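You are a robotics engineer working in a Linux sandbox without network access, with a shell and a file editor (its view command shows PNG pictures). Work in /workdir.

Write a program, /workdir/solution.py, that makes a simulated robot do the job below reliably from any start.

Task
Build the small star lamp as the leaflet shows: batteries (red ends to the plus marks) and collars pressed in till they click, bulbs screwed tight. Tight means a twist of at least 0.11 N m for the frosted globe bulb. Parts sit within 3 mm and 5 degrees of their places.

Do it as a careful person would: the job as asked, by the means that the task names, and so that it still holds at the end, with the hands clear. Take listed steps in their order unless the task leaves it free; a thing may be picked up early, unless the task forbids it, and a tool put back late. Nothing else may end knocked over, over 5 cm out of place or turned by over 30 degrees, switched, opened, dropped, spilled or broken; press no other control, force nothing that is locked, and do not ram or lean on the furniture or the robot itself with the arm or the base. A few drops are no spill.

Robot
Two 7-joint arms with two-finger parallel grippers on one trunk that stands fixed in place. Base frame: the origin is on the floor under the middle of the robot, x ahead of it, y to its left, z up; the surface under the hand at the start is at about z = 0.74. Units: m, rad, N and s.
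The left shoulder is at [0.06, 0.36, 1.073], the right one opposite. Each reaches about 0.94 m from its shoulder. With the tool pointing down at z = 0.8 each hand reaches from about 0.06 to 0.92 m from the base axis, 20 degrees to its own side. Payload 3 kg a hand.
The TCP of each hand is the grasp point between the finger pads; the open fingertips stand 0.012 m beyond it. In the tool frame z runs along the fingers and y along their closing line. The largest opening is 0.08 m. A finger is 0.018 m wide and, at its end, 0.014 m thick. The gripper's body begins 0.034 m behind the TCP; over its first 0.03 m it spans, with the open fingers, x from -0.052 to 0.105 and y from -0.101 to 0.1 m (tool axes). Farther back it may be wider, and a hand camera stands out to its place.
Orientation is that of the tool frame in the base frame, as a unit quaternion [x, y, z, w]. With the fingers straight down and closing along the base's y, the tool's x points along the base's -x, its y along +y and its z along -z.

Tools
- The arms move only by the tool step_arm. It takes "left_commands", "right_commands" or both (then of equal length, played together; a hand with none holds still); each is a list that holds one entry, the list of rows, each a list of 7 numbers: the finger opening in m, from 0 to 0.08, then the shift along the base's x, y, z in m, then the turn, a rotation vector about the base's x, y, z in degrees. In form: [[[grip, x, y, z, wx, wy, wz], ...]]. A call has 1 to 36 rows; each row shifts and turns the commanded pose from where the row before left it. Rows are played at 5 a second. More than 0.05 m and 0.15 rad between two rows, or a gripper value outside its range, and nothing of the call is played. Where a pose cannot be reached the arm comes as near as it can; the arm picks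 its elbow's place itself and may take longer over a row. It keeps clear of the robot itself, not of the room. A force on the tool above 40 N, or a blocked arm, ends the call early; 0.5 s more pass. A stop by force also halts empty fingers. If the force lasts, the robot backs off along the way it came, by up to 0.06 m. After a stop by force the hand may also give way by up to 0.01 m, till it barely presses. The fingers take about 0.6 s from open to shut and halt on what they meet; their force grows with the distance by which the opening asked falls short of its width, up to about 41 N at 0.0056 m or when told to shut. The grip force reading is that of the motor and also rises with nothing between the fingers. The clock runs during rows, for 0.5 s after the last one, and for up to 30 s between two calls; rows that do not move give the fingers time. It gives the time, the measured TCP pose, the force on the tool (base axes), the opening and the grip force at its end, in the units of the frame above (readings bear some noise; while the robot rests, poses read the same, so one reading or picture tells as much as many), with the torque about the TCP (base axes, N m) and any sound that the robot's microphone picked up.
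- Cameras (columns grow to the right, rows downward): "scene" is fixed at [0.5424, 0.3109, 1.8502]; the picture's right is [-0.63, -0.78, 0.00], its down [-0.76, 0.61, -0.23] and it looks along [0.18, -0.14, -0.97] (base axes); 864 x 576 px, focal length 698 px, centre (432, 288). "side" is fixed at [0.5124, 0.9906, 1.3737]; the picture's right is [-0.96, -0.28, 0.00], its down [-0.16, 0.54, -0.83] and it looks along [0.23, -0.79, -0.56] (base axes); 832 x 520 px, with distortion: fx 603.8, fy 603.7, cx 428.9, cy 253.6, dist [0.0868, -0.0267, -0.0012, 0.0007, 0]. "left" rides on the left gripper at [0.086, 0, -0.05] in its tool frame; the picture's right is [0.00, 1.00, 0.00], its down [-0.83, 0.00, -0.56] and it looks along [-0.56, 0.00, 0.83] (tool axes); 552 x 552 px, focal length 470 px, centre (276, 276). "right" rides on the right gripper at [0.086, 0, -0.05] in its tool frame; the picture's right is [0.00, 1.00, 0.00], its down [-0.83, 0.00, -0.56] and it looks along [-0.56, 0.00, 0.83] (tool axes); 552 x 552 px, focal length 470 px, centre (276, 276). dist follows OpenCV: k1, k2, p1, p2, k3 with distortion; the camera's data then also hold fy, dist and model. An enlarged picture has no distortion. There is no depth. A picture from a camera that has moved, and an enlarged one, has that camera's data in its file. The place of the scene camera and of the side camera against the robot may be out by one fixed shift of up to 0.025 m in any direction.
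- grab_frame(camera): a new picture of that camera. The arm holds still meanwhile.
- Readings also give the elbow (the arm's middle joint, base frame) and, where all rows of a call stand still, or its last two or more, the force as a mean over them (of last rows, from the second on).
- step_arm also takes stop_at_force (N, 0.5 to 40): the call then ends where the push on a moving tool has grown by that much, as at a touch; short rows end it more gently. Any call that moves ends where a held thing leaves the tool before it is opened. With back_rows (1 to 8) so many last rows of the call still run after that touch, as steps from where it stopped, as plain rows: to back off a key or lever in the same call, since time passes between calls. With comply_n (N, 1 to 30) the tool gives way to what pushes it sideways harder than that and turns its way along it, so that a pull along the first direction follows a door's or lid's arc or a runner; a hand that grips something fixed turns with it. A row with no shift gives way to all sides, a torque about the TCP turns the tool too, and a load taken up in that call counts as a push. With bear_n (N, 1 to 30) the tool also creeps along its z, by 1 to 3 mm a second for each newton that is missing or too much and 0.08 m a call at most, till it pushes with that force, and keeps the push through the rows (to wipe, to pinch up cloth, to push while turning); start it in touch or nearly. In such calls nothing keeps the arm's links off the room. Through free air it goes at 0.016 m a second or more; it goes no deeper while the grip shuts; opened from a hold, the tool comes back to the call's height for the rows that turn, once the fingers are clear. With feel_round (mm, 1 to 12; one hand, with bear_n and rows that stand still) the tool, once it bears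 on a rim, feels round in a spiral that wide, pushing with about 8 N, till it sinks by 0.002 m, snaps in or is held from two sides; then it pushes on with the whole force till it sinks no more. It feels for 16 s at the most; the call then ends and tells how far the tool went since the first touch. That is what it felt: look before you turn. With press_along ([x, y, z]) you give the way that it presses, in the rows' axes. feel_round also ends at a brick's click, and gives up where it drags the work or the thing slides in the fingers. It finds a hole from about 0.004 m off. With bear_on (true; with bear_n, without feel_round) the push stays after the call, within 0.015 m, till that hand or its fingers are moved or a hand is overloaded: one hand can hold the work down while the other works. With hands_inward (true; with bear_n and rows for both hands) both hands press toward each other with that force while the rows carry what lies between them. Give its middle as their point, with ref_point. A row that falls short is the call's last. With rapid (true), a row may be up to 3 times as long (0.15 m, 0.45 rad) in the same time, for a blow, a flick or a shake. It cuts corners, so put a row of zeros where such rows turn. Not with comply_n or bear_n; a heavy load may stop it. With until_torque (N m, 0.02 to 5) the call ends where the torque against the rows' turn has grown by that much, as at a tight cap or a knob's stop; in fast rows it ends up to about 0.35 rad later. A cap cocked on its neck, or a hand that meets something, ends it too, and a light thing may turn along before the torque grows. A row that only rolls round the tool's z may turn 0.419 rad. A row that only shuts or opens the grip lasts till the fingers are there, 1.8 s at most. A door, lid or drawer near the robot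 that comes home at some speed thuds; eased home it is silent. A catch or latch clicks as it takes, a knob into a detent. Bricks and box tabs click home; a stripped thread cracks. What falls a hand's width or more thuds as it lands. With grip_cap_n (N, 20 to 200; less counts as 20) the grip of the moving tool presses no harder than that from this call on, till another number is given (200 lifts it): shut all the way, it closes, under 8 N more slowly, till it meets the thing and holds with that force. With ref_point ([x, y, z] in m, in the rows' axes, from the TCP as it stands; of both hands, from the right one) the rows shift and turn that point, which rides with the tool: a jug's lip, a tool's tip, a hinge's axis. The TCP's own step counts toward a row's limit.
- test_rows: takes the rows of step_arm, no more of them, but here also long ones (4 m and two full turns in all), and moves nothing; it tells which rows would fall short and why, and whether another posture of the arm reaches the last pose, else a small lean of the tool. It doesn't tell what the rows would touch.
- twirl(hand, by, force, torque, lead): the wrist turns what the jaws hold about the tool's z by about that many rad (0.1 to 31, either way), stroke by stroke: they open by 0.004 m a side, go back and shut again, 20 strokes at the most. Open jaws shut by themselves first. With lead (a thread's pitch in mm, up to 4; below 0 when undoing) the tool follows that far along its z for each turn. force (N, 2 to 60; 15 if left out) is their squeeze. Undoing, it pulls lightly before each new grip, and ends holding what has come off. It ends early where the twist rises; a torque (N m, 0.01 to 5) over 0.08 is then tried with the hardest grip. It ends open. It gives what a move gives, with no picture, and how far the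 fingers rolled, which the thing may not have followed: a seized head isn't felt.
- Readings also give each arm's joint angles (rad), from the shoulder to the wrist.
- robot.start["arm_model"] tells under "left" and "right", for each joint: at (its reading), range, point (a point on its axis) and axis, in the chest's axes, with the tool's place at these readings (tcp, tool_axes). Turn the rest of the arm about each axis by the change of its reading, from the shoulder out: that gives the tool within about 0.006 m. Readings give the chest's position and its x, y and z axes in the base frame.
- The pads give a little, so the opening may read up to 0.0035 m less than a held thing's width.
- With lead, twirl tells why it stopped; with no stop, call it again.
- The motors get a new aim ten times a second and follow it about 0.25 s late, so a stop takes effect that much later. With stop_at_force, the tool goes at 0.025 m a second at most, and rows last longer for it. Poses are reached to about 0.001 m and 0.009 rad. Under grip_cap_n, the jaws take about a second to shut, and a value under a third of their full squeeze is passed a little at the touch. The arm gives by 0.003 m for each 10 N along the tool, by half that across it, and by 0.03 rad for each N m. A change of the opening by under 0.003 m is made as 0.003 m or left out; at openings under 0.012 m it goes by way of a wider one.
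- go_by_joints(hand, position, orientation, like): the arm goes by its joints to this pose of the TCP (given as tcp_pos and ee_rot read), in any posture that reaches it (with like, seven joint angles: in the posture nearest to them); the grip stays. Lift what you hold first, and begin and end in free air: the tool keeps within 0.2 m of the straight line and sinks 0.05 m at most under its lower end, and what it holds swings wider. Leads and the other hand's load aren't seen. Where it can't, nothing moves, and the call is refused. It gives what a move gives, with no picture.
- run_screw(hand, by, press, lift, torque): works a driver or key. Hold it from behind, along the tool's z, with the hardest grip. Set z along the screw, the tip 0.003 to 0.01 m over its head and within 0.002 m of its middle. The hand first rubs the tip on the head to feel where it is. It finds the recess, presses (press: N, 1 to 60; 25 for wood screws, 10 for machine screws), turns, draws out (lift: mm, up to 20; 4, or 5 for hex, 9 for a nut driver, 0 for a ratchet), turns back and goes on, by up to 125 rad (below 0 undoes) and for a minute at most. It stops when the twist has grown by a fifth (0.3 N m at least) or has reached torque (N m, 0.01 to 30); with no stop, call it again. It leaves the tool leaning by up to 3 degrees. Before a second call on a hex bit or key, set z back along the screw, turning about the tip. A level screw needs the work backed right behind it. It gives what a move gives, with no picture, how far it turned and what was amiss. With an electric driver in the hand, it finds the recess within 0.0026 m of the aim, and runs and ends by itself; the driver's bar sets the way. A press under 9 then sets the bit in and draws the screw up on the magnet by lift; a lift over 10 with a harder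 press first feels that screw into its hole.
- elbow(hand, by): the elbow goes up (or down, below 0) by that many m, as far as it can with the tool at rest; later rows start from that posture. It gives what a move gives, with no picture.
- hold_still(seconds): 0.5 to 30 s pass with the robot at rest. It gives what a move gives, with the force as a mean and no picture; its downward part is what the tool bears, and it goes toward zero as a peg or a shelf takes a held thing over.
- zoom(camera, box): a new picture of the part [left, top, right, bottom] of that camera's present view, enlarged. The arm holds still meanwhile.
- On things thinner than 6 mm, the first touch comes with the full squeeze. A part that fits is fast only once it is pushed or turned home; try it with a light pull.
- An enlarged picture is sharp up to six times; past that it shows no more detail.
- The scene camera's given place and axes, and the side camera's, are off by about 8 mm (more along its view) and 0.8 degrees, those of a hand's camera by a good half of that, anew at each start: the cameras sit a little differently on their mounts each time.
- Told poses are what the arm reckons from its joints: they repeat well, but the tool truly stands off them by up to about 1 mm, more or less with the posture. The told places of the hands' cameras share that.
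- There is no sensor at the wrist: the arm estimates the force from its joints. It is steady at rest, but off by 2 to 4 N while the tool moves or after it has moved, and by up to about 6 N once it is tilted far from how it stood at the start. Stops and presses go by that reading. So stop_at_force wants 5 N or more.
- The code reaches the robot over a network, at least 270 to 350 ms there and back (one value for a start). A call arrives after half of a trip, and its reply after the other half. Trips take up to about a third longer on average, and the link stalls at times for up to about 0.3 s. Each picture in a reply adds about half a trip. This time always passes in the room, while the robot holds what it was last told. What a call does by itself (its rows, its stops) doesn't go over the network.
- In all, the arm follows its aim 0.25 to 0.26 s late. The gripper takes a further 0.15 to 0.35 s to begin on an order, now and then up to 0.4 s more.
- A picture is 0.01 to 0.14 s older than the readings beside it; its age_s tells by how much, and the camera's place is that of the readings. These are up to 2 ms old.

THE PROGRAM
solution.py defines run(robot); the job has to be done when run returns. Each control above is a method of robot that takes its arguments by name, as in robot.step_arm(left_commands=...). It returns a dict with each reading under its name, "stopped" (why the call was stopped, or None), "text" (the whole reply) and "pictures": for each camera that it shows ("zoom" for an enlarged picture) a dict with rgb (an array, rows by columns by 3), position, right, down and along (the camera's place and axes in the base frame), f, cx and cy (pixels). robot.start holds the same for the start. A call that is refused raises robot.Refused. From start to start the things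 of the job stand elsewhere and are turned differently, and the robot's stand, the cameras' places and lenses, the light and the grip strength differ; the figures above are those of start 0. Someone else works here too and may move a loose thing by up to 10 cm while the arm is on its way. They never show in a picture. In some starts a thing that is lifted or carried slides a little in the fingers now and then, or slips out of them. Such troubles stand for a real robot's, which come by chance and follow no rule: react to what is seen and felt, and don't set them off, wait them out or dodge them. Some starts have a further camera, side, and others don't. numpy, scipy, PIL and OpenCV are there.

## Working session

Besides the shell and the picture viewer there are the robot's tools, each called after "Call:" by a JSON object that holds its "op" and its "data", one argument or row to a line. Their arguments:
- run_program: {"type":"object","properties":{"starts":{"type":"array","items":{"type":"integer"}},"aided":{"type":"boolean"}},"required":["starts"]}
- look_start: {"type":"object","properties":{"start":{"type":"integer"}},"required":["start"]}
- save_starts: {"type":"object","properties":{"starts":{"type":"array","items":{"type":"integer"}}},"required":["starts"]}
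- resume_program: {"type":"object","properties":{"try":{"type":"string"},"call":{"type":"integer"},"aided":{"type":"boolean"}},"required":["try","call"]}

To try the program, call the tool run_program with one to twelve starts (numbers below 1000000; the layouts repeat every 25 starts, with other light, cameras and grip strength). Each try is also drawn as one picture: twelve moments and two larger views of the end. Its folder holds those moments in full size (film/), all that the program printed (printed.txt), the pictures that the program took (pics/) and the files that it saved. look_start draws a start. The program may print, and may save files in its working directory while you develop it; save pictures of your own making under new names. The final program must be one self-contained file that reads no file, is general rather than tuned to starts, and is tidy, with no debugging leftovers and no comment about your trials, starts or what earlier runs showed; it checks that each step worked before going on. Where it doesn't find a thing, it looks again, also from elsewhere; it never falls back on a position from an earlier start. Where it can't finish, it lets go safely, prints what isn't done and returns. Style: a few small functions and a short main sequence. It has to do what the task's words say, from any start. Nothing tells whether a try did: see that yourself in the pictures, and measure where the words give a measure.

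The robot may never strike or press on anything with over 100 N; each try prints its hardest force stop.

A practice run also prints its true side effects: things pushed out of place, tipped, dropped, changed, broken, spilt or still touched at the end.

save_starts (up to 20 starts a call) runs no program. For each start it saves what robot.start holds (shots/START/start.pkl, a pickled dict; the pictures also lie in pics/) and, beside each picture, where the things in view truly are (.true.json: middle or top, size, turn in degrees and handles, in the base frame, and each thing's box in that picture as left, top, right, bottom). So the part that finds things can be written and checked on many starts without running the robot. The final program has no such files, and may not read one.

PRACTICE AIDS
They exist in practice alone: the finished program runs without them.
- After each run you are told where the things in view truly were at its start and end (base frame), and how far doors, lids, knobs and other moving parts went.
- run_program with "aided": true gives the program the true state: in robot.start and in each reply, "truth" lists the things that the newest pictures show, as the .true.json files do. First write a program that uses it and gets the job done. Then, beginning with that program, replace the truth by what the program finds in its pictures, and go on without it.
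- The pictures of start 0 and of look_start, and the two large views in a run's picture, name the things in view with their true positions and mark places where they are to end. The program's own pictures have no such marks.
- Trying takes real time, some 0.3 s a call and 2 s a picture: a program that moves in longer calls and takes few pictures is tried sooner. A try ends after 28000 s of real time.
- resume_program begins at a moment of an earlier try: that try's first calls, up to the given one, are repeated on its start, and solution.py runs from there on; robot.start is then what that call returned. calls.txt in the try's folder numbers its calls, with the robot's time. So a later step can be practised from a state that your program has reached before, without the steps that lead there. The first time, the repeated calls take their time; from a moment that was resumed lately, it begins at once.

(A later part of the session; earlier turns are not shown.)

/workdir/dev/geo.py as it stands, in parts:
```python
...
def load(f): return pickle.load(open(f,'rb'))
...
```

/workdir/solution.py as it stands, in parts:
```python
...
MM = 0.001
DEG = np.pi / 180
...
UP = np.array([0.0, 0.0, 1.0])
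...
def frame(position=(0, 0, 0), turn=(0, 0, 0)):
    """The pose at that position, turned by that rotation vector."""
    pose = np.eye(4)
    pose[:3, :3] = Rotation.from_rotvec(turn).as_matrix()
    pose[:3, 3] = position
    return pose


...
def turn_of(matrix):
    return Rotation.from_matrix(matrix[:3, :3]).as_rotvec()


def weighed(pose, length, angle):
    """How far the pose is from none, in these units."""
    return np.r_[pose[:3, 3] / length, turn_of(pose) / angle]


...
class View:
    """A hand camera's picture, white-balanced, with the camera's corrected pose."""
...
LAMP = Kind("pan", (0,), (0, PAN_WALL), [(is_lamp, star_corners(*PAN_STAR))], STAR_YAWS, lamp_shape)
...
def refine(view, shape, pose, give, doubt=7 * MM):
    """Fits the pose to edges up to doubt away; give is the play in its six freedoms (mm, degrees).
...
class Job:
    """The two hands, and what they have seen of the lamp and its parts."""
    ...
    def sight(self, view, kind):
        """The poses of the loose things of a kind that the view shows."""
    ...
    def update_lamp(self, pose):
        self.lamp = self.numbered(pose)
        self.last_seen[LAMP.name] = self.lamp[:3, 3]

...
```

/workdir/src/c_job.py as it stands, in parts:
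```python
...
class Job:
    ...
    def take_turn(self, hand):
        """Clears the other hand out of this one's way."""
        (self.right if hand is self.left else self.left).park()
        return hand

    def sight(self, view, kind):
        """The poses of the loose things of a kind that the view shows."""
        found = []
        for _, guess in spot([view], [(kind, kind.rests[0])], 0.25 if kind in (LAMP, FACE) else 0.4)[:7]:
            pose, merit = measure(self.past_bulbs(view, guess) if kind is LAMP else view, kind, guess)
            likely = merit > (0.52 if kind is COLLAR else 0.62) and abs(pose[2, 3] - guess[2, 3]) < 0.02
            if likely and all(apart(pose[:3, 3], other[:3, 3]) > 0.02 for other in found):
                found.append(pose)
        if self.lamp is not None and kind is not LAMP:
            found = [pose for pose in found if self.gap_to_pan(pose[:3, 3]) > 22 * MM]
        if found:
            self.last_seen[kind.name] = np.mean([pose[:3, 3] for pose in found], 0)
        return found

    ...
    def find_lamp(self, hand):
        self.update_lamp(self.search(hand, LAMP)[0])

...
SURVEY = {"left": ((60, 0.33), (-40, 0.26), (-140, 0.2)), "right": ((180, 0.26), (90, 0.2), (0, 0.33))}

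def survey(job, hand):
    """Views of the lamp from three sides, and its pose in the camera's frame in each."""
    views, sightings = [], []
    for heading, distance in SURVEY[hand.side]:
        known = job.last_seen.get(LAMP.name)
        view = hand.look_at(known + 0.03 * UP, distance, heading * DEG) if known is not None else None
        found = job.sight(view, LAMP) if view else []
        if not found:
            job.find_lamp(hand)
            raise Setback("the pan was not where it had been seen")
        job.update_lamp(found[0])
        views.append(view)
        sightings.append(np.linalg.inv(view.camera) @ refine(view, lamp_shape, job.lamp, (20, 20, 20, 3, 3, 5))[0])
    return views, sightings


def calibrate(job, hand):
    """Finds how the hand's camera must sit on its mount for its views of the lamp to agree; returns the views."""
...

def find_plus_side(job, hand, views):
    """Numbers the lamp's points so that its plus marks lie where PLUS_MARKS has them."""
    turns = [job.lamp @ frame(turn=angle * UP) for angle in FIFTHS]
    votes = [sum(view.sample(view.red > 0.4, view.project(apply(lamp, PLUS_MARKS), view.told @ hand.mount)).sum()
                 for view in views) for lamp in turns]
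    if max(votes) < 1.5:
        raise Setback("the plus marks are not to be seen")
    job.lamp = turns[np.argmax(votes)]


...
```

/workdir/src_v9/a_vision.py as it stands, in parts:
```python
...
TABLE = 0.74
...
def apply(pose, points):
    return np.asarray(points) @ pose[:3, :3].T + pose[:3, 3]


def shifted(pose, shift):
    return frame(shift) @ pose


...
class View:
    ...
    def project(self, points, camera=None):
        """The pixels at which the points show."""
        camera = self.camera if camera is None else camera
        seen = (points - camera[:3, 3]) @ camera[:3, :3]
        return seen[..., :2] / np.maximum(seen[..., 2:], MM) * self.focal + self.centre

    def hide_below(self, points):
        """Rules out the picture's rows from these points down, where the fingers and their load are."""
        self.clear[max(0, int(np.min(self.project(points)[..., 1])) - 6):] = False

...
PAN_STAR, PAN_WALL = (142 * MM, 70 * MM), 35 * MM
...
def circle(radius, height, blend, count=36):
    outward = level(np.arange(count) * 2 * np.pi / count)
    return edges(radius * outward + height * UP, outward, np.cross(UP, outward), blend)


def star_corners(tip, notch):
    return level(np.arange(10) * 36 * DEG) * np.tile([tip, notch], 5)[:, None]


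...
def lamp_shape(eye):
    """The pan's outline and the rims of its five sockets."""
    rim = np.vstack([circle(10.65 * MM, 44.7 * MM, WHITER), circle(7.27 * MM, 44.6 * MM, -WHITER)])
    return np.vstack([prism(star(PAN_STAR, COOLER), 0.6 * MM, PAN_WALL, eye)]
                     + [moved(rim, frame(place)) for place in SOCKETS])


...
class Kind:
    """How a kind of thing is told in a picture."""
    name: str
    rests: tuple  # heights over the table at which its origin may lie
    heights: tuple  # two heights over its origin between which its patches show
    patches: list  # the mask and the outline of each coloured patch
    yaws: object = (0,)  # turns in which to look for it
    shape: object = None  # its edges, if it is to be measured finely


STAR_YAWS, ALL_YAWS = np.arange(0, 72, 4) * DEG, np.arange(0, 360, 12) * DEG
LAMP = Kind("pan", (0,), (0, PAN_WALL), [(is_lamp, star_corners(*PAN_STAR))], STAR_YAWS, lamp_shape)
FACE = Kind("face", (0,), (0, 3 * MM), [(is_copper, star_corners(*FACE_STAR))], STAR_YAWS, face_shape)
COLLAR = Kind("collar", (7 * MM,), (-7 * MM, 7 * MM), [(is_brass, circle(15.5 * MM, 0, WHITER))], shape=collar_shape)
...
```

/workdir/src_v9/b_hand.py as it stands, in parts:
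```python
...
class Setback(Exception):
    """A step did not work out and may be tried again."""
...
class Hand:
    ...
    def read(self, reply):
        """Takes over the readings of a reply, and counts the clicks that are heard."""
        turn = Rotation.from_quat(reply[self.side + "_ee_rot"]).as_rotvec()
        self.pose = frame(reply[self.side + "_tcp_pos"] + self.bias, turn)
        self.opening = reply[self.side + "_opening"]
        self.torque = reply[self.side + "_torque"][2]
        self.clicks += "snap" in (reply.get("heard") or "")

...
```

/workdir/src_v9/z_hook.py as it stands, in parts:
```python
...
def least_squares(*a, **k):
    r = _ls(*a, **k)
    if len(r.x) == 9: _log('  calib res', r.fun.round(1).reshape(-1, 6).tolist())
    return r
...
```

```bash
cd /workdir; sed -n 1072,1418p solution.py; cat src/build.sh src/resume.sh src/exp.sh; wc -l src/*
```

```text
# ---------------------------------------------------------------- the leaflet's steps

BEFORE_LEFT_ARM, BETWEEN_ARMS = (0.755, 0.14, TABLE), (0.66, 0.145, TABLE)


def find_pan(job):
    """Finds where the pan stands and which way round its battery holders are."""
    find_plus_side(job, job.left, calibrate(job, job.left))


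def take_battery(job, hand, seat):
    """Picks up the next battery so that its red end will lie at the seat's plus mark."""
    def grip_on(part):
        return grip_along(hand, BATTERY, part, job.lamp @ seat)

    part = next_spare(job, hand, BATTERY, lambda point: -point[0])
    hand.grip = HOLDS[BATTERY].opening
    _, part = look_closely(job, hand, BATTERY, part, grip_on)
    grasp(hand, BATTERY, part, grip_on(part))


def fit_battery(job, index):
    """Presses a battery into that holder till it clicks, at need with the shut fingertips."""
    hand = job.take_turn(job.left)
    seat = frame(SLOTS[index], -90 * DEG * UP)
    if not all(hand.can_reach(hand.aimed(slot + HOLDS[BATTERY].above * UP, 0)) for slot in apply(job.lamp, SLOTS)):
        slide_lamp(job, frame(BEFORE_LEFT_ARM, yaw_of(job.lamp) * UP))
    take_battery(job, hand, seat)
    clicks = hand.clicks
    set_down(job, hand, seat)
    if press_home(hand, clicks, (22,)):
        hand.press(12, 4 * MM)
    let_go(hand)
    if hand.clicks == clicks:
        hand.reach(fingertips_on(hand, (job.lamp @ seat)[:3, 3] + 18 * MM * UP))
        hand.jaws(0.0)
    clicked = press_home(hand, clicks, (30, 40))
    hand.rise(0.05)
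    if not clicked:
        raise Setback("the battery did not click")
    job.fitted.append(SLOTS[index])


def stand_by(job):
    """Has the right hand's camera watch the lamp while the left hand works on it."""
    job.watch(job.take_turn(job.right))


def squared(hand, pose):
    """Of a star's five like poses, the one that suits the hand's wrist."""
    off = yaw_of(pose) - hand.bearing(pose[:3, 3]) + 20 * DEG
    return pose @ frame(turn=(wrapped(off, 72 * DEG) - off) * UP)


def take_face(job, hand, part, seat):
    """Picks up the face by its knob."""
    hand.grip = HOLDS[FACE].opening
    part = look_over(job, hand, FACE, part, 0.25, yaw_of(part) - hand.bearing(part[:3, 3]))
    part = squared(hand, frame([*part[:2, 3], TABLE], yaw_of(part) * UP))
    grip = grip_along(hand, FACE, part, job.lamp @ seat)
    hand.travel(backed(grip, 0.05))
    grasp(hand, FACE, part, grip)


def lay_face(job):
    """Lays the face into the pan, its holes over the sockets."""
    hand = job.left
    part = squared(hand, next_spare(job, hand, FACE, lambda point: 0))
    stand_by(job)
    seat = shifted(np.linalg.inv(job.lamp) @ squared(hand, job.lamp), FACE_SEAT * UP)
    take_face(job, hand, part, seat)
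    set_down(job, hand, seat)
    let_go(hand)
    hand.rise(0.05)
    if not seen_seated(job, hand, FACE, seat):
        raise Setback("the face does not lie flat in the pan")
    job.faced = True
    job.fitted.append(np.zeros(3))


def draw_near(job):
    """Brings the lamp to where both hands reach all of its sockets."""
    if apart(job.lamp[:3, 3], BETWEEN_ARMS) > 0.015:
        slide_lamp(job, frame(BETWEEN_ARMS, 5 * DEG * UP))


def roomy_heading(hand, view, centre, opening):
    """The heading at which the open fingers stand on bare table on both sides of the centre."""
    crowded = ~is_bare(view) & view.clear
    pads = np.array([[x, side * (opening / 2 + y), 0] for x in np.linspace(-14, 14, 5) * MM
                     for y in np.linspace(2, 19, 5) * MM for side in (-1, 1)])

    def crowding(heading):
        spots = apply(frame([*centre[:2], TABLE], (hand.bearing(centre) + heading) * UP), pads)
        pixels = [view.project(spots + height * UP) for height in (0, 12 * MM)]
        return np.minimum(*[view.sample(crowded, at) for at in pixels]).mean() + 0.02 * abs(heading - hand.heading)

    return min(np.arange(90, 201, 10) * DEG, key=crowding)


def take_round(job, hand, kind, goal, pitches):
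    """Picks up the next collar or bulb, with a pitch that also suits the goal on the lamp."""
    hold = HOLDS[kind]
    part = next_spare(job, hand, kind, lambda point: -point[1] if kind is COLLAR else apart(point, hand.shoulder))
    place = apply(job.lamp, goal)

    def grip_on(part, heading=hand.heading):
        stops = [(part[:3, 3] + hold.above * UP, heading), (place + hold.above * UP, hand.heading)]
        return hand.aimed(*stops[0], pitch_for(hand, stops, pitches))

    hand.grip = hold.opening
    view, part = look_closely(job, hand, kind, part, grip_on)
    heading = roomy_heading(hand, view, part[:3, 3], hold.opening) if kind is COLLAR else hand.heading
    grasp(hand, kind, frame(part[:3, 3], (hand.bearing(part[:3, 3]) + heading) * UP), grip_on(part, heading))


def round_seat(job, hand, goal):
    """The seat of a round part at that goal on the lamp, turned to suit the hand."""
    return frame(goal, (hand.bearing(apply(job.lamp, goal)) + hand.heading - yaw_of(job.lamp)) * UP)


def fit_collar(job, index):
    """Sets a collar over that socket, and presses on its rim with both fingertips till it clicks."""
    if not job.right.can_reach(job.right.aimed(job.socket(index, SOCKET_TOP), job.right.heading, 24 * DEG)):
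        draw_near(job)
    hand = job.take_turn(job.right)
    seat = round_seat(job, hand, SOCKETS[index] + COLLAR_SEAT * UP) @ frame((0.5 * MM, 0, 0))
    take_round(job, hand, COLLAR, seat[:3, 3], range(16, 33))
    clicks = hand.clicks
    set_down(job, hand, seat)
    top = np.r_[(hand.aim @ hand.load.held)[:2, 3], TABLE + COLLAR_SEAT + 15 * MM]
    let_go(hand)
    if hand.clicks == clicks:
        hand.reach(fingertips_on(hand, top))
        hand.jaws(0.024)
    clicked = press_home(hand, clicks, (30, 40))
    hand.rise(0.04)
    if not clicked:
        turn_over(job, hand, index)
        raise Setback("the collar did not click, and has been turned over")
    job.fitted.append(SOCKETS[index])


WOUND_UP, STROKE, FIRM_TWIST = 105 * DEG, 295 * DEG, 0.5


def bulb_height(job, view, index):
    """How high the middle of the bulb in that socket stands over the table; None where there is none."""
    for height in (LOOSE_BULB, TIGHT_BULB):
        pose, merit = refine(view, globe_shape, frame(job.socket(index, height)), (3, 3, 5, 0, 0, 0), 5 * MM)
        if merit > 0.55 and apart(pose[:3, 3], job.socket(index)) < 4 * MM:
            return pose[2, 3] - TABLE
    return None


def look_again(job, hand, index):
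    """The height of the bulb in that socket, as seen from farther off."""
    view = hand.look_at(job.socket(index, LOOSE_BULB), 0.2)
    job.track_lamp(view)
    return bulb_height(job, view, index)


def settle_bulb(job, hand, seat):
    """Rights a bulb that has tipped in the fingers, as told by how far its socket pushes the hand aside."""
    for _ in range(3):
        off = (np.linalg.inv(job.lamp @ seat) @ hand.pose @ hand.load.held)[:3, 3]
        if np.hypot(*off[:2]) < 1.1 * MM and off[2] < 0.6 * MM:
            return
        hand.load = hand.load._replace(held=hand.load.held @ frame(turn=np.cross(UP, off) / (30 * MM)))
        hand.feel(over_seat(job, hand, seat, off[2] + MM), over_seat(job, hand, seat, -5 * MM), force=15)


def take_toppled(job, hand):
    """Picks up a bulb that lies on its side so that it hangs upright once the hand is pitched the other way."""
    hand.grip = HOLDS[BULB].opening
    part = look_over(job, hand, TOPPLED, job.spare[TOPPLED].pop(), 0.17)
    grip = hand.aimed(part[:3, 3], yaw_of(part) - hand.bearing(part[:3, 3]), -26 * DEG)
    hand.travel(backed(grip, 0.05))
    grasp(hand, BULB, part @ ON_SIDE, grip)


def stand_bulb(job, index):
    """Stands a bulb in that socket, ready to be screwed in."""
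    hand = job.take_turn(job.right)
    seat = round_seat(job, hand, SOCKETS[index] + LOOSE_BULB * UP)
    if job.spare.get(TOPPLED):
        take_toppled(job, hand)
    else:
        take_round(job, hand, BULB, seat[:3, 3], range(10, 46))
    set_down(job, hand, seat)
    settle_bulb(job, hand, seat)
    let_go(hand)
    hand.reach(backed(hand.aim, 0.065))
    if bulb_height(job, hand.look(), index) is None and look_again(job, hand, index) is None:
        raise Setback("the bulb does not stand in its socket")
    job.bulbs[index] = "loose"


def twist(hand, angle, step, **options):
    """Turns the hand clockwise about its axis, following the thread; tells whether it was stopped."""
    count = int(np.ceil(angle / step))
    return hand.play([np.array([0, 0, -THREAD / (2 * np.pi), 0, 0, -1]) * angle / count] * count, **options)


def make_room(hand, angle):
    """Takes a fresh grip on the bulb unless the wrist can still turn by that angle."""
    turned = hand.bearing(hand.aim[:3, 3]) + WOUND_UP - hand.parts_of(hand.aim)[3]
    if turned + angle > STROKE + 5 * DEG:
        hand.jaws(HOLDS[BULB].opening)
        hand.play([np.r_[np.zeros(5), turned / 13]] * 13)
    if hand.grip:
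        hand.jaws(0.0)


def watched_lamp(job):
    """The lamp's pose as the watching right hand sees it, and how well it is made out."""
    view = job.past_bulbs(job.right.look(), job.lamp)
    return refine(view, lamp_shape, job.lamp, (15, 15, 0.3, 0, 0, 8), 14 * MM)


def lamp_dragged(job, before):
    """Tells whether the lamp has turned clockwise since that sighting, and keeps track of it."""
    pose, merit = watched_lamp(job)
    change = pose @ np.linalg.inv(before[0])
    if merit < 0.6 * before[1]:
        return True
    if yaw_of(change) < -DEG:
        job.update_lamp(change @ job.lamp)
    return yaw_of(change) < -DEG


def spin_down(job, hand, angle):
    """Spins the bulb down the free part of its thread, stroke by stroke."""
    before = watched_lamp(job)
    while angle > 10 * DEG:
        stroke = min(angle, STROKE)
        make_room(hand, stroke)
        heading = hand.parts_of(hand.aim)[3]
        if twist(hand, stroke, 23 * DEG, until_torque=0.3) and lamp_dragged(job, before):
            return
        angle -= max(heading - hand.parts_of(hand.aim)[3], 10 * DEG)


def snug_up(job, hand):
    """Twists on in small steps till the bulb resists firmly or holds so fast that the whole lamp turns along."""
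    make_room(hand, 60 * DEG)
    before = watched_lamp(job)
    for _ in range(30):
        make_room(hand, 8 * DEG)
        twist(hand, 8 * DEG, 4 * DEG)
        if lamp_dragged(job, before) or hand.torque > FIRM_TWIST:
            return


def look_at_bulb(job, hand, index):
    """Measures the lamp from over the socket, and how high the bulb stands in it."""
    for _ in range(3):
        hand.travel(hand.aimed(job.socket(index, LOOSE_BULB + 0.06), WOUND_UP))
        view = hand.look()
        if job.track_lamp(view):
            return bulb_height(job, view, index)
        job.find_lamp(hand)
        stand_by(job)
    raise Setback("the lamp can't be made out")


def tighten_bulb(job, index):
    """Screws the bulb in that socket down, and checks that it has sunk all the way and met a firm stop."""
    hand = job.left
    hand.grip = HOLDS[BULB].opening
    height = look_at_bulb(job, hand, index)
    if height is None:
        raise Setback("the socket holds no bulb")
    yaw = yaw_of(job.lamp)
    hand.reach(hand.aimed(job.socket(index, min(height, LOOSE_BULB)), WOUND_UP))
    free = LOOSE_BULB - TIGHT_BULB if job.bulbs[index] == "loose" else height - TIGHT_BULB - 1.5 * MM
    job.bulbs[index] = "turned"
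    spin_down(job, hand, free / THREAD * 2 * np.pi - 10 * DEG)
    snug_up(job, hand)
    strained = hand.torque > FIRM_TWIST
    hand.jaws(HOLDS[BULB].opening)
    height = look_at_bulb(job, hand, index)
    if not (strained or wrapped(yaw - yaw_of(job.lamp)) > 0.7 * DEG) or height is None or height > TIGHT_BULB + 2 * MM:
        raise Setback("the bulb is not tight yet")


# ---------------------------------------------------------------- the job

def worked(job, step, *arguments):
    """Does a step and tells whether it worked; after a setback it clears the hands."""
    try:
        step(job, *arguments)
    except Setback as setback:
        print(f"{step.__name__}: {setback}")
        job.spare.clear()
        for hand in (job.left, job.right):
            clear_hand(hand)
        return False
    return True


def attempt(job, step, *arguments, part=None):
    """Repeats a step till it works, looking in between whether its part has gone astray."""
    for setbacks in range(8):
        if part and setbacks:
            worked(job, gather, part, setbacks > 2)
        if worked(job, step, *arguments):
            return
    raise Setback(f"{step.__name__} kept failing")


def batteries(job):
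    attempt(job, find_pan)
    for index in range(2):
        attempt(job, fit_battery, index, part=BATTERY)


def face(job):
    attempt(job, calibrate, job.right)
    attempt(job, lay_face, part=FACE)


def collars(job):
    for index in job.by_distance(job.right):
        attempt(job, fit_collar, index, part=COLLAR)


def bulbs(job):
    attempt(job, draw_near)
    for index in job.by_distance(job.right)[::-1]:
        attempt(job, stand_bulb, index, part=BULB)
    attempt(job, stand_by)
    for index in range(5):
        attempt(job, tighten_bulb, index)


def run(robot):
    job = Job(robot)
    stages = [batteries, face, collars, bulbs]
    try:
        while stages:
            stages[0](job)
            stages.pop(0)
    except Setback as setback:
        print(f"Not done: {', '.join(stage.__name__ for stage in stages)} ({setback}).")
    job.left.park()
    job.right.park()
#!/bin/bash
# build.sh [dev [extra]] 
cd /workdir/src
if [ "$1" = dev ]; then cat a_vision.py b_hand.py c_job.py z_hook.py > ../solution.py; [ -n "$2" ] && echo "$2" >> ../solution.py; else cat a_vision.py b_hand.py c_job.py > ../solution.py; fi
cd ..; [ "$1" = dev ] || python3 dev/lint.py; python3 -c "import solution"; wc -l solution.py
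#!/bin/bash
# resume.sh run call [extra]
f=$(ls /workdir/runs/$1/state$(printf %04d $2).pkl)
/workdir/src/build.sh dev "import base64 as _b; _S['resume'] = _pk.loads(_b.b64decode('$(base64 -w0 $f)')); $3"
#!/bin/bash
# exp.sh run statecall viewnumber side file.py : state from the state file, hand from the saved view, then the experiment
cd /workdir
python3 - "$@" <<'P'
import sys,pickle,base64,subprocess
run,call,n,side,f=sys.argv[1:6]
st=pickle.load(open(f'/workdir/runs/{run}/state{int(call):04d}.pkl','rb'))
p=pickle.load(open(f'/workdir/runs/{run}/v{int(n):03d}.pkl','rb'))
st[side].update(pose=p['pose'],aim=p['pose'],bias=p['bias'],opening=p['opening'],grip=0.0 if p['load'] else p['opening']); st['job']['lamp']=p['lamp']; st['calls']=p['call']; st['n']=int(n)
st['load']=p['load']
extra=f"import base64 as _b; _S['resume'] = _pk.loads(_b.b64decode('{base64.b64encode(pickle.dumps(st)).decode()}'))\n"
extra+=f'''
def _run(robot):
    job = Job(robot); _S['job'] = job; hand = job.{side}; ld = _S['resume'].pop('load')
    _S['k'] = _S['resume']['k']
    if ld: hand.load = Load([k for k in HOLDS if k.name == ld[0]][0], ld[1], hand.pose)
    experiment(job, hand)
'''+open(f).read()
subprocess.run(['/workdir/src/build.sh','dev',extra]); print('resume at call',p['call'])
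P
  410 src/a_vision.py
  177 src/b_hand.py
    5 src/build.sh
  831 src/c_job.py
   20 src/exp.sh
    4 src/resume.sh
  112 src/z_hook.py
 1559 total
```

```bash
cd /workdir; cat runs/046_start411/pics/067_right.json; echo; cat > dev/cal.py <<'P'
import sys, glob, json, os, re
sys.path.insert(0,'/workdir')
import numpy as np
from PIL import Image
import solution as S
from solution import *
np.set_printoptions(precision=2, suppress=True, linewidth=170)
def pic(path):
    d=json.load(open(path[:-4]+'.json'))
    d=d.get('camera',d) if isinstance(d.get('camera'),dict) else d
    d['rgb']=np.array(Image.open(path).convert('RGB'))
    return d
class R:
    def __init__(s,run):
        s.start={'pictures':{k:pic(f'{run}/pics/000_{k}.png') for k in('left','right')}}
        for k in('left','right'):
            s.start.update({k+'_ee_rot':[0,1,0,0],k+'_tcp_pos':np.zeros(3),k+'_opening':.08,k+'_torque':[0,0,0]})
def solve(job,views):
    sightings=[];merits=[]
    for view in views:
        found=job.sight(view,LAMP)
        if not found: return None
        job.update_lamp(found[0])
        p,m=refine(view,lamp_shape,job.lamp,(20,20,20,3,3,5))
        merits.append(m)
        sightings.append(np.linalg.inv(view.camera)@p)
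    def unpack(x): return frame(x[:3], x[3:6]), job.lamp @ frame((*x[6:8], 0), x[8] * UP)
    def errors(x):
        mount, lamp = unpack(x)
        return np.concatenate([weighed(np.linalg.inv(lamp) @ view.told @ mount @ seen, 0.3 * MM, 0.12 * DEG)
                               for view, seen in zip(views, sightings)] + [weighed(mount, 4 * MM, 0.4 * DEG)])
    fit = least_squares(errors, np.zeros(9), x_scale=0.01)
    return fit,merits,sightings
if __name__=='__main__':
    run=sys.argv[1]
    job=Job(R(run))
    fs=sorted(glob.glob(f'{run}/pics/*_right.png'))[1:]
    for k in range(0,min(len(fs),9),3):
        views=[View(pic(f),np.eye(4),job.right.gains) for f in fs[k:k+3]]
        fit,merits,sightings=solve(job,views)
        print([os.path.basename(f) for f in fs[k:k+3]],np.array(merits))
        print(fit.fun.reshape(-1,6)); print('mount mm,deg',fit.x[:3]/MM,fit.x[3:6]/DEG)
        for v,s in zip(views,sightings):
            p=v.camera@s; print('  ',p[:3,3]/MM,turn_of(p)/DEG)
P
python3 dev/cal.py runs/046_start411
```

```text
{"position": [0.8137, 0.1564, 1.0286], "right": [0.5667, -0.824, 0.0005], "down": [-0.7991, -0.5495, 0.2438], "along": [-0.2007, -0.1386, -0.9699], "f": 470.1, "cx": 276.0, "cy": 276.0, "age_s": 0.035}
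['067_right.png', '069_right.png', '072_right.png'] [0.98 0.25 0.99]
[[ -3.94  -6.38  17.89 -14.55 -26.07  -1.75]
 [  9.81  10.49 -33.84  47.57 -25.93  -6.4 ]
 [ -5.87  -4.11  16.76   9.5   23.39   8.15]
 [ -3.47   3.27   3.27   4.59   8.73  -1.3 ]]
mount mm,deg [-13.9   13.06  13.08] [ 1.84  3.49 -0.52]
   [788.11 140.91 755.33] [0.33 0.01 6.72]
   [790.92 130.59 734.43] [ 9.33 -3.75  5.76]
   [779.59 126.26 751.26] [-0.13  0.11  6.62]
['075_right.png', '077_right.png', '080_right.png'] [0.98 0.25 1.  ]
[[ -4.33  -5.34  19.02 -15.88 -24.02  -1.38]
 [  9.21   9.71 -35.58  42.69 -24.9   -6.91]
 [ -4.88  -4.38  17.25   9.99  21.05   8.28]
 [ -3.51   2.96   3.17   3.97   8.72  -1.67]]
mount mm,deg [-14.05  11.85  12.66] [ 1.59  3.49 -0.67]
   [788.28 140.75 755.47] [ 0.27 -0.02  6.7 ]
   [790.28 130.49 733.8 ] [ 8.54 -3.68  5.64]
   [779.65 126.26 751.33] [-0.12  0.11  6.63]
['083_right.png', '085_right.png', '088_right.png'] [0.97 0.22 0.99]
[[ -4.06  -4.91  18.45 -14.69 -24.43  -1.82]
 [  8.46   9.51 -35.24  41.54 -22.67  -6.08]
 [ -4.4   -4.59  17.39   8.8   20.84   7.9 ]
 [ -3.41   3.05   3.17   4.1    8.57  -2.  ]]
mount mm,deg [-13.66  12.2   12.67] [ 1.64  3.43 -0.8 ]
   [788.44 140.77 755.33] [ 0.31 -0.05  6.68]
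   [790.27 130.13 733.65] [ 8.38 -3.26  5.79]
   [779.8  126.1  751.25] [-0.13  0.11  6.64]
```

```bash
cd /workdir; cat > dev/cal2.py <<'P'
import sys; sys.path.insert(0,'/workdir/dev')
from cal import *
run='runs/046_start411'
job=Job(R(run))
p=pic(run+'/pics/069_right.png'); view=View(p,np.eye(4),job.right.gains)
found=job.sight(view,LAMP)[0]; job.update_lamp(found)
print('found',found[:3,3]/MM,turn_of(found)/DEG)
a,ma=refine(view,lamp_shape,job.lamp,(20,20,20,3,3,5))
b,mb=refine(view,lamp_shape,shifted(job.lamp,(found[2,3]-TABLE)*UP),(20,20,20,3,3,5))
print('from table',a[:3,3]/MM,turn_of(a)/DEG,ma); print('from found',b[:3,3]/MM,turn_of(b)/DEG,mb)
ims=[]
for pose in (a,b):
    im=p['rgb'].copy()
    rows=lamp_shape(apply(np.linalg.inv(pose),view.camera[:3,3]))
    for u in view.project(apply(pose,rows[:,:3])): cv2.circle(im,tuple(int(round(v)) for v in u),1,(0,255,0),-1)
    ims.append(im)
Image.fromarray(np.hstack(ims)).save('view/v.png')
P
python3 dev/cal2.py && echo ok
```

```text
found [790.78 126.81 753.42] [0.   0.   6.64]
from table [790.92 130.59 734.43] [ 9.33 -3.75  5.76] 0.24509803921568626
from found [790.8  126.79 753.43] [-0.02 -0.08  6.62] 0.9878934624697336
ok
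```

View /workdir/view/v.png

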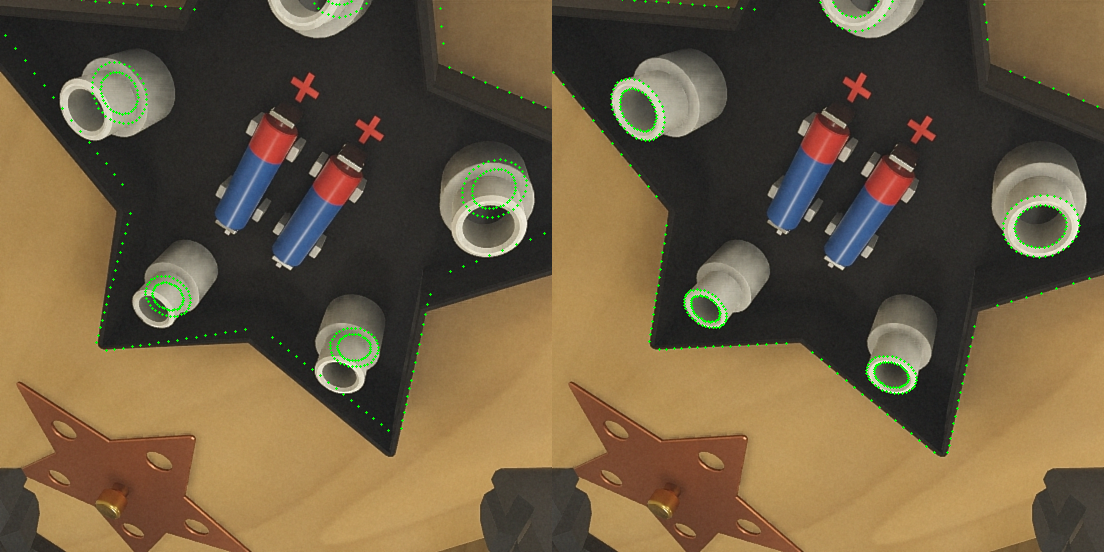

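```bash
cd /workdir; nproc; cat > dev/cal3.py <<'P'
import sys; sys.path.insert(0,'/workdir/dev')
from cal import *
import pickle
from multiprocessing import Pool
def solve2(job,views):
    sightings=[];merits=[]
    for view in views:
        found=job.sight(view,LAMP)
        if not found: return None
        job.update_lamp(found[0])
        p,m=refine(view,lamp_shape,shifted(job.lamp,(found[0][2,3]-TABLE)*UP),(20,20,20,3,3,5))
        merits.append(m); sightings.append(np.linalg.inv(view.camera)@p)
    def unpack(x): return frame(x[:3], x[3:6]), job.lamp @ frame((*x[6:8], 0), x[8] * UP)
    def errors(x):
        mount, lamp = unpack(x)
        return np.concatenate([weighed(np.linalg.inv(lamp) @ view.told @ mount @ seen, 0.3 * MM, 0.12 * DEG)
                               for view, seen in zip(views, sightings)] + [weighed(mount, 4 * MM, 0.4 * DEG)])
    fit = least_squares(errors, np.zeros(9), x_scale=0.01)
    return fit,merits,unpack(fit.x)
def one(run):
    out=[]
    try: job=Job(R(run))
    except Exception as e: return out
    for hand in (job.left,job.right):
        fs=sorted(glob.glob(f'{run}/pics/*_{hand.side}.png'))[1:4]
        if len(fs)<3: continue
        job.lamp=None
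        r=solve2(job,[View(pic(f),np.eye(4),hand.gains) for f in fs])
        if r is None: out.append((run,hand.side,fs,None)); continue
        out.append((run,hand.side,fs,(r[0].x,abs(r[0].fun[:18]).max(),r[1],r[2])))
    return out
if __name__=='__main__':
    cv2.setNumThreads(1)
    runs=sorted(sum([glob.glob(f'runs/{k}_start*') for k in('027','033','039','045','046')],[]))
    res=sum(Pool(4).map(one,runs),[])
    pickle.dump(res,open('dev/cal.pkl','wb'))
    X=[]
    for run,side,fs,r in res:
        if r is None or r[1]>3: print(run,side,None if r is None else (r[1],r[2]))
        else: X.append(np.r_[r[0][:3]/MM,r[0][3:6]/DEG,r[1],min(r[2])])
    X=np.array(X); print(len(X)); print('std',X.std(0)); print('mean',X.mean(0)); print('max',X.max(0)); print('min',X.min(0))
    print([ (r[0][:3]/MM,r[0][3:6]/DEG) for run,side,fs,r in res if '411' in run])
P
OMP_NUM_THREADS=1 python3 dev/cal3.py
```

```text
2
72
std [2.7  2.74 6.32 0.29 0.24 0.2  0.37 0.02]
mean [-0.02  0.63 -1.18 -0.05  0.03 -0.03  1.43  0.95]
max [ 6.25  6.66 15.76  0.49  0.62  0.45  2.26  0.99]
min [ -8.06  -6.89 -15.53  -0.79  -0.55  -0.51   0.49   0.92]
[(array([ 0.78,  3.71, -1.24]), array([-0.16, -0.05, -0.08])), (array([ 2.22, -0.09, 15.76]), array([-0.17,  0.31, -0.25]))]
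```

```bash
cd /workdir; cp -r src src_v9b 2>/dev/null; python3 - <<'P'
import re
p='src/c_job.py'; s=open(p).read()
old='''        job.update_lamp(found[0])
        views.append(view)
        sightings.append(np.linalg.inv(view.camera) @ refine(view, lamp_shape, job.lamp, (20, 20, 20, 3, 3, 5))[0])
'''
new='''        job.update_lamp(found[0])
        as_seen = shifted(job.lamp, (found[0][2, 3] - TABLE) * UP)
        views.append(view)
        sightings.append(np.linalg.inv(view.camera) @ refine(view, lamp_shape, as_seen, (20, 20, 20, 3, 3, 5))[0])
'''
assert old in s
open(p,'w').write(s.replace(old,new))
P
cat src/a_vision.py src/b_hand.py src/c_job.py > dev/cand.py
cat > dev/cal4.py <<'P'
import sys, pickle, importlib; sys.path.insert(0,'/workdir/dev')
from cal import pic, R
import numpy as np, cv2
from multiprocessing import Pool
S=importlib.import_module(sys.argv[1])
MM,DEG=S.MM,S.DEG
def one(a):
    (run,side,fs,r),along,seed=a
    rng=np.random.default_rng(seed)
    fake=S.frame(np.r_[rng.normal(0,4,2),along]*MM,rng.normal(0,0.4,3)*DEG)
    true=r[3][0]
    job=S.Job(R(run)); hand=getattr(job,side)
    job.last_seen['pan']=r[3][1][:3,3]
    pics=[]
    for f in fs:
        p=pic(f); t=S.View(p,true,np.ones(3)).camera@np.linalg.inv(fake)
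        p.update(position=t[:3,3],right=t[:3,0],down=t[:3,1],along=t[:3,2]); pics.append(p)
    poses={h:k for k,(h,d) in enumerate(ORIG[side])}
    def look_at(point,distance,heading=None,least_lean=0):
        if heading is None: raise S.Setback('search')
        return S.View(pics[poses[round(heading/DEG)]],hand.mount,hand.gains)
    hand.look_at=look_at; job.take_turn=lambda h:h
    try: S.calibrate(job,hand)
    except S.Setback as e: return along,side,str(e)
    d=np.linalg.inv(fake)@hand.mount
    return along,side,float(np.linalg.norm(job.lamp[:2,3]-r[3][1][:2,3])/MM)
ORIG={"left": ((60, 0.33), (-40, 0.26), (-140, 0.2)), "right": ((180, 0.26), (90, 0.2), (0, 0.33))}
if __name__=='__main__':
    cv2.setNumThreads(1)
    res=pickle.load(open('dev/cal.pkl','rb'))
    n=int(sys.argv[2]); alongs=eval(sys.argv[3])
    jobs=[(res[(7*k+11*j)%len(res)],al,100*j+k) for j,al in enumerate(alongs) for k in range(n)]
    out=Pool(2).map(one,jobs)
    from collections import Counter
    for al in alongs:
        o=[x for x in out if x[0]==al]; ok=[x[2] for x in o if isinstance(x[2],float)]
        print(al,len(ok),'/',len(o),'worst lamp mm %.2f'%max(ok+[0]),Counter((x[1],x[2]) for x in o if isinstance(x[2],str)))
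P
export OMP_NUM_THREADS=1; time python3 dev/cal4.py final_v9 8 "[-22,-15,15,22]"; time python3 dev/cal4.py cand 8 "[-28,-22,-15,15,22,28]"
```

```text
-22 0 / 8 worst lamp mm 0.00 Counter({('left', 'search'): 2, ('right', 'search'): 2, ('left', 'the views of the pan disagree'): 2, ('right', 'the views of the pan disagree'): 2})
-15 5 / 8 worst lamp mm 0.19 Counter({('right', 'the views of the pan disagree'): 2, ('right', 'search'): 1})
15 1 / 8 worst lamp mm 0.06 Counter({('left', 'the views of the pan disagree'): 4, ('right', 'the views of the pan disagree'): 3})
22 0 / 8 worst lamp mm 0.00 Counter({('right', 'search'): 4, ('left', 'search'): 4})
-28 0 / 8 worst lamp mm 0.00 Counter({('left', 'search'): 4, ('right', 'search'): 4})
-22 0 / 8 worst lamp mm 0.00 Counter({('right', 'search'): 4, ('left', 'the views of the pan disagree'): 3, ('left', 'search'): 1})
-15 8 / 8 worst lamp mm 0.05 Counter()
15 8 / 8 worst lamp mm 0.14 Counter()
22 0 / 8 worst lamp mm 0.00 Counter({('left', 'search'): 3, ('right', 'search'): 3, ('left', 'the views of the pan disagree'): 1, ('right', 'the views of the pan disagree'): 1})
28 0 / 8 worst lamp mm 0.00 Counter({('right', 'search'): 4, ('left', 'search'): 4})
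real	1m8.849s
user	2m11.918s
sys	0m1.886s

real	1m40.013s
user	3m12.565s
sys	0m3.029s
```

```bash
cd /workdir; python3 - <<'P'
p='src/c_job.py'; s=open(p).read()
a=s.index('def survey(job, hand):'); b=s.index('def find_plus_side(')
new='''def survey(job, hand, heading, distance):
    """A view of the lamp from that side, and the lamp's pose in the camera's frame."""
    known = job.last_seen.get(LAMP.name)
    view = hand.look_at(known + 0.03 * UP, distance, heading) if known is not None else None
    found = job.sight(view, LAMP) if view else []
    if not found:
        job.find_lamp(hand)
        raise Setback("the pan was not where it had been seen")
    job.update_lamp(found[0])
    as_seen = shifted(job.lamp, (found[0][2, 3] - TABLE) * UP)
    return view, np.linalg.inv(view.camera) @ refine(view, lamp_shape, as_seen, (20, 20, 20, 3, 3, 5))[0]


def fit_mount(lamp, sightings):
    """How the camera must sit on its mount, and where the lamp must stand, for the sightings to agree."""
    def unpack(x):
        return frame(x[:3], x[3:6]), lamp @ frame((*x[6:8], 0), x[8] * UP)

    def errors(x):
        mount, pose = unpack(x)
        return np.concatenate([weighed(mount, MOUNT_PLAY, 0.4 * DEG)]
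                              + [weighed(np.linalg.inv(pose) @ view.told @ mount @ seen, 0.3 * MM, 0.12 * DEG)
                                 for view, seen in sightings])

    fit = least_squares(errors, np.zeros(9), x_scale=0.01)
    if abs(fit.fun).max() > 5:
        raise Setback("the views of the pan disagree")
    return unpack(fit.x)


def calibrate(job, hand):
    """Corrects the place of the hand's camera, view by view, from three sides of the lamp; returns the views."""
    job.take_turn(hand)
    sightings = []
    for heading, distance in SURVEY[hand.side]:
        sightings.append(survey(job, hand, heading * DEG, distance))
        hand.mount, lamp = fit_mount(job.lamp, sightings)
        job.update_lamp(lamp)
    return [view for view, _ in sightings]


'''
s=s[:a]+new+s[b:]
old='''"right": ((180, 0.26), (90, 0.2), (0, 0.33))}
'''
assert old in s
s=s.replace(old,old+'MOUNT_PLAY = np.array([4, 4, 8]) * MM\n')
old='''            likely = merit > (0.52 if kind is COLLAR else 0.62) and abs(pose[2, 3] - guess[2, 3]) < 0.02
'''
assert old in s
s=s.replace(old,'''            leeway = 0.04 if kind is LAMP else 0.02
            likely = merit > (0.52 if kind is COLLAR else 0.62) and abs(pose[2, 3] - guess[2, 3]) < leeway
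''')
open(p,'w').write(s)
p='src/a_vision.py'; s=open(p).read()
old='''LAMP = Kind("pan", (0,), (0, PAN_WALL), [(is_lamp, star_corners(*PAN_STAR))], STAR_YAWS, lamp_shape)
'''
assert old in s
s=s.replace(old,'''LAMP = Kind("pan", (0, -18 * MM, 18 * MM), (0, PAN_WALL), [(is_lamp, star_corners(*PAN_STAR))], STAR_YAWS, lamp_shape)
''')
s=s.replace("# heights over the table at which its origin may lie","# heights over the table at which its origin may lie, or seem to")
open(p,'w').write(s)
P
cat src/a_vision.py src/b_hand.py src/c_job.py > dev/cand.py; grep -n "LAMP" dev/cand.py | grep -i "rests"; grep -n "\.rests" dev/cand.py
export OMP_NUM_THREADS=1; time python3 dev/cal4.py cand 12 "[-30,-24,-15,0,15,24,30]"
```

```text
619:        for _, guess in spot([view], [(kind, kind.rests[0])], 0.25 if kind in (LAMP, FACE) else 0.4)[:7]:
408:    guesses = [shifted(guess, ray / ray[2] * (rest - kind.rests[0])) for rest in kind.rests]
619:        for _, guess in spot([view], [(kind, kind.rests[0])], 0.25 if kind in (LAMP, FACE) else 0.4)[:7]:
974:    ways = [(way, height) for way in GRIPS if way.name == kind.name for height in way.rests]
-30 11 / 12 worst lamp mm 0.34 Counter({('right', 'search'): 1})
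-24 12 / 12 worst lamp mm 0.19 Counter()
-15 12 / 12 worst lamp mm 0.15 Counter()
0 12 / 12 worst lamp mm 0.15 Counter()
15 12 / 12 worst lamp mm 0.20 Counter()
24 12 / 12 worst lamp mm 0.15 Counter()
30 12 / 12 worst lamp mm 0.29 Counter()
real	4m22.221s
user	8m15.023s
sys	0m5.730s
```

```bash
cd /workdir; sed -n '/parts that have fallen/,/the leaflet.s steps/p' solution.py
```

```text
# ---------------------------------------------------------------- parts that have fallen

CELL_LYING = Kind("battery", np.arange(7, 37, 4) * MM, (-2 * MM, 2 * MM), BATTERY.patches, ALL_YAWS)
KNOB = Kind("face", np.arange(15, 72, 4) * MM, (8 * MM, 10 * MM), [(is_brass, circle(12 * MM, 0, WHITER))])
RING_FLAT = Kind("collar", np.array([7, 15, 27, 37, 41, 45, 50]) * MM, (5 * MM, 7 * MM), COLLAR.patches)
RING_ON_EDGE = Kind("collar", (15.5 * MM, 45.5 * MM), (-6 * MM, 6 * MM), [(is_brass, box(-7, 7, 15))], ALL_YAWS[:15])

# The ways in which a fallen part may lie, each with its grips: the heading from the part's x axis in degrees,
# the part's width there, and how far along the pads it may be taken, in mm.
GRIPS = {CELL_LYING: [(0, 13, 22), (180, 13, 22), (90, 49, 4), (270, 49, 4)],
         KNOB: [(turn, 23.3, 0) for turn in range(0, 360, 15)],
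         RING_FLAT: [(turn, 29.5, 4) for turn in range(0, 360, 15)],
         RING_ON_EDGE: [(0, 29.5, 7), (180, 29.5, 7)],
         TOPPLED: [(turn, 32.8, 2) for turn in (-40, -20, 0, 20, 40, 140, 160, 180)]}
# For each kind of part: the hand that fetches it, where that hand likes to lay it, and the room it needs there.
LAYING = {BATTERY: ("left", (0.61, 0.31, TABLE), 0.05), FACE: ("left", (0.73, 0.48, TABLE), 0.14),
          COLLAR: ("right", (0.68, -0.18, TABLE), 0.05), BULB: ("right", (0.68, -0.2, TABLE), 0.07)}
HOLDERS = np.array([slot + np.array([x, y, 3]) * MM for slot in SLOTS
                    for x, y in ((8, 14), (-8, 14), (8, -14), (-8, -14), (0, 27), (0, -27))])
FINGER_PLAY = 4.5 * MM
TIPPING = 150 * DEG  # the heading at which the right wrist has room to pitch a collar over


def obstacles(job):
    """Points along the top of all that stands up on the lamp."""
    tops = [star(size, WHITER, 40) + np.r_[PAN_WALL * UP, np.zeros(11)] for size in (PAN_STAR, FACE_STAR)]
    tops += [moved(circle((15.5 if job.is_taken(job.socket(index)) else 12) * MM, SOCKET_TOP, WHITER), frame(place))
             for index, place in enumerate(SOCKETS)]
    tops += [moved(circle(15 * MM, FACE_SEAT, WHITER), frame(place)) for place in SOCKETS]
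    middle = circle(12 * MM, 53 * MM, WHITER)[:, :3] if job.faced else HOLDERS
    globes = [SOCKETS[index] + LOOSE_BULB * UP + GLOBE * BALL for index in job.bulbs]
    return apply(job.lamp, np.vstack([np.vstack(tops)[:, :3], middle, *globes]))


def is_stray(job, hand, kind, pose):
    """Tells whether the part is loose and lies so that it can't be taken in the usual way."""
    point, height, gap = pose[:3, 3], pose[2, 3] - TABLE, job.gap_to_pan(pose[:3, 3])
    if job.is_taken(point) or (kind is COLLAR and height > 30 * MM and gap > 12 * MM):
        return False
    turned = kind is BATTERY and not hand.can_turn_to(yaw_of(pose) - hand.bearing(point))
    return turned or kind is BULB or gap < LAYING[kind][2] - 5 * MM or height > (12 if kind is COLLAR else 22) * MM


def find_stray(job, hand, kind, point):
    """Looks at the point from four sides for a stray part, and then more closely at that."""
    ways = [(way, height) for way in GRIPS if way.name == kind.name for height in way.rests]
    for distance, radius in ((0.32, 0.2), (0.22, 0.03)):
        views = [hand.look_at(point, distance, hand.sign * heading * DEG) for heading in (90, 0, -90, -180)]
        strays = [(way, pose) for way, pose in spot(views, ways, 0.38)
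                  if apart(pose[:3, 3], point) < radius and is_stray(job, hand, kind, pose)]
        if not strays:
            return None
        point = strays[0][1][:3, 3]
    return strays[0]


def clearance(points, grip, width):
    """How far the points stay from the gripper's body and from fingers that shut to that width."""
    x, y, z = apply(np.linalg.inv(grip), points).T
    outside = width / 2 + FINGER_PLAY + 14 * MM + 0.43 * np.maximum(-z - 6 * MM, 0)
    fingers = np.max([abs(x) - 9 * MM, width / 2 - abs(y), abs(y) - outside, z - 12 * MM], 0)
    body = np.max([abs(x - 26 * MM) - 79 * MM, abs(y) - 0.101, z + 34 * MM], 0)
    return np.minimum(fingers, body)


def best_grip(job, hand, way, part):
    """The grip on a stray part that keeps the hand clearest of the lamp; also its heading on the part and its width."""
    floor = circle(0.025, -GLOBE if way is TOPPLED else -9 * MM, WHITER)[:, :3]
    points = np.vstack([obstacles(job), apply(part, floor)])
    options = []
    for turn, width, play in GRIPS[way]:
        heading = yaw_of(part) + turn * DEG - hand.bearing(part[:3, 3])
        offsets = np.mgrid[-play:play:9j, -2:2:3j, 6:9:2j].reshape(3, -1).T * MM
        for offset, lean in product(offsets, (0, 25) if job.bulbs else (0,)) if hand.can_turn_to(heading) else ():
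            grip = hand.reaching(apply(part @ frame(turn=turn * DEG * UP), offset), heading, lean)
            snags = np.log(1 + np.exp(-clearance(points, grip, width * MM) / (1.5 * MM)).sum())
            off_middle = np.linalg.norm(offset[:2] / [max(play, 1) * MM, 2 * MM]) / 3 + 100 * offset[2]
            awkward = 4 * abs(grip[2, 1]) + 0.5 * (width > 40)
            repeats = sum(abs(weighed(np.linalg.inv(grip) @ old, 6 * MM, 20 * DEG)).max() < 1 for old in job.groped)
            options.append((snags + off_middle + awkward + 5 * repeats, grip, turn * DEG, width * MM))
    return min(options, key=lambda option: option[0])[1:]


def bare_spot(hand, near, room):
    """A place near that point with so much bare table round it."""
    view = hand.look_at(np.array(near), 0.4)
    bare = cv2.medianBlur(np.uint8(view.plan(is_bare(view), TABLE) > 0), 5)
    places, rooms = GRID + TABLE * UP, cv2.distanceTransform(bare, cv2.DIST_L2, 5) * MESH
    merit = np.minimum(rooms, room) - 0.1 * np.linalg.norm(places - near, axis=2)
    return places[np.unravel_index(merit.argmax(), merit.shape)]


def carry_off(hand, kind, grip, width, place, heading=TIPPING, pitch=0.0):
    """Takes the part with that grip, and lays it on the table with the hand at that heading and pitch."""
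    hand.grip = width + 2 * FINGER_PLAY
    hand.travel(backed(grip, 0.05))
    close_on(hand, kind.name, width, grip, 6 * MM)
    hand.load = Load(kind, None, hand.pose)
    hand.travel(hand.aimed(place + 55 * MM * UP, heading, pitch))
    hand.feel(shifted(hand.aim, -45 * MM * UP), force=8)
    hand.load, left_at = None, hand.pose
    hand.jaws(width + 2 * FINGER_PLAY)
    hand.rise(0.05)
    return left_at


def fetch(job, hand, kind, way, part):
    """Lays a stray part on bare table; where its fingers have no room, it first slides the lamp off the part."""
    grip, turn, width = best_grip(job, hand, way, part)
    if clearance(obstacles(job), grip, width).min() < MM and job.gap_to_pan(part[:3, 3]) > 0 and not job.bulbs:
        away = (job.lamp - part)[:3, 3] * [1, 1, 0]
        slide_lamp(job, shifted(job.lamp, 0.03 * away / np.linalg.norm(away)))
        grip, turn, width = best_grip(job, job.take_turn(hand), way, part)
    if clearance(obstacles(job), grip, width).min() < -10 * MM or not hand.can_reach(grip):
        raise Setback(f"the fingers can't get at the fallen {kind.name}")
    job.groped += [grip, grip @ frame(turn=np.pi * UP)]
    place = bare_spot(hand, *LAYING[kind][1:])
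    heading = {BATTERY: turn + 180 * DEG, FACE: 0, COLLAR: TIPPING, BULB: turn}[kind]
    carry_off(hand, kind, grip, width, place, heading, 45 * DEG * (way is RING_ON_EDGE))
    if way is TOPPLED:
        job.spare[TOPPLED] = [frame(place + GLOBE * UP, hand.bearing(place) * UP)]
    else:
        job.last_seen[kind.name] = place


def gather(job, kind, everywhere):
    """Lays a stray part on bare table, looking for it at the lamp and, if asked, all over the table."""
    hand = job.take_turn(getattr(job, LAYING[kind][0]))
    if kind is not FACE:
        job.check_lamp(hand)
    middle = job.lamp[:3, 3]
    points = [(2 * middle + job.last_seen.get(kind.name, middle)) / 3, middle]
    for point in points + [point for point in LOOKOUTS if everywhere and apart(point, hand.shoulder) < 0.85]:
        stray = find_stray(job, hand, kind, point)
        if stray:
            return fetch(job, hand, kind, *stray)


def turn_over(job, hand, index):
    """Takes the collar off that socket, stands it on its edge on the table, and tips it on to its other rim."""
    job.check_lamp(hand)
    grip, _, width = best_grip(job, hand, RING_FLAT, frame(job.socket(index, 38 * MM)))
    place = job.last_seen[COLLAR.name] = bare_spot(hand, *LAYING[COLLAR][1:])
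    carry_off(hand, COLLAR, grip, width, place)
    grip = backed(hand.aimed(place + 7 * MM * UP, 0, -26 * DEG), 11 * MM)
    left_at = carry_off(hand, COLLAR, grip, width, place, pitch=50 * DEG)
    grip = hand.aimed(np.r_[apply(left_at, 7 * MM * UP)[:2], TABLE + 21 * MM], TIPPING)
    carry_off(hand, COLLAR, grip, width, place, pitch=45 * DEG)


# ---------------------------------------------------------------- the leaflet's steps
```

```bash
cd /workdir; cat > dev/cal5.py <<'P'
import sys, pickle, glob; sys.path.insert(0,'/workdir/dev')
from cal import pic, R
import numpy as np, cv2
from multiprocessing import Pool
import cand as N, final_v9 as O
def one(a):
    run,side,fs,r=a
    rng=np.random.default_rng(len(run)+int(run.split('start')[1]))
    allp=sorted(glob.glob(f'{run}/pics/*_{side}.png'))
    pick=[allp[0]]+list(rng.choice(allp[4:],min(5,len(allp)-4),replace=False))
    jobs=[M.Job(R(run)) for M in (O,N)]
    out=[]
    for f in pick:
        res=[]
        for M,job in zip((O,N),jobs):
            v=M.View(pic(f),r[3][0],getattr(job,side).gains)
            v.hide_below(M.apply(v.told@np.linalg.inv(M.CAMERA),[0.011,0,0.014]))
            res.append([p[:3,3] for p in job.sight(v,M.LAMP)])
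        out.append((f,res))
    return out
if __name__=='__main__':
    cv2.setNumThreads(1); np.set_printoptions(precision=4,suppress=True)
    res=pickle.load(open('dev/cal.pkl','rb'))
    out=sum(Pool(2).map(one,res[24:]),[])
    same=0
    for f,(o,n) in out:
        if len(o)==len(n) and all(np.linalg.norm(a-b)<1e-3 for a,b in zip(o,n)): same+=1
        else: print(f,o,n)
    print(same,'of',len(out),'same; with a sighting',sum(bool(r[1]) for f,r in out))
P
export OMP_NUM_THREADS=1; time timeout 560 python3 dev/cal5.py
```

```text
288 of 288 same; with a sighting 84
real	4m16.939s
user	8m10.898s
sys	0m5.374s
```

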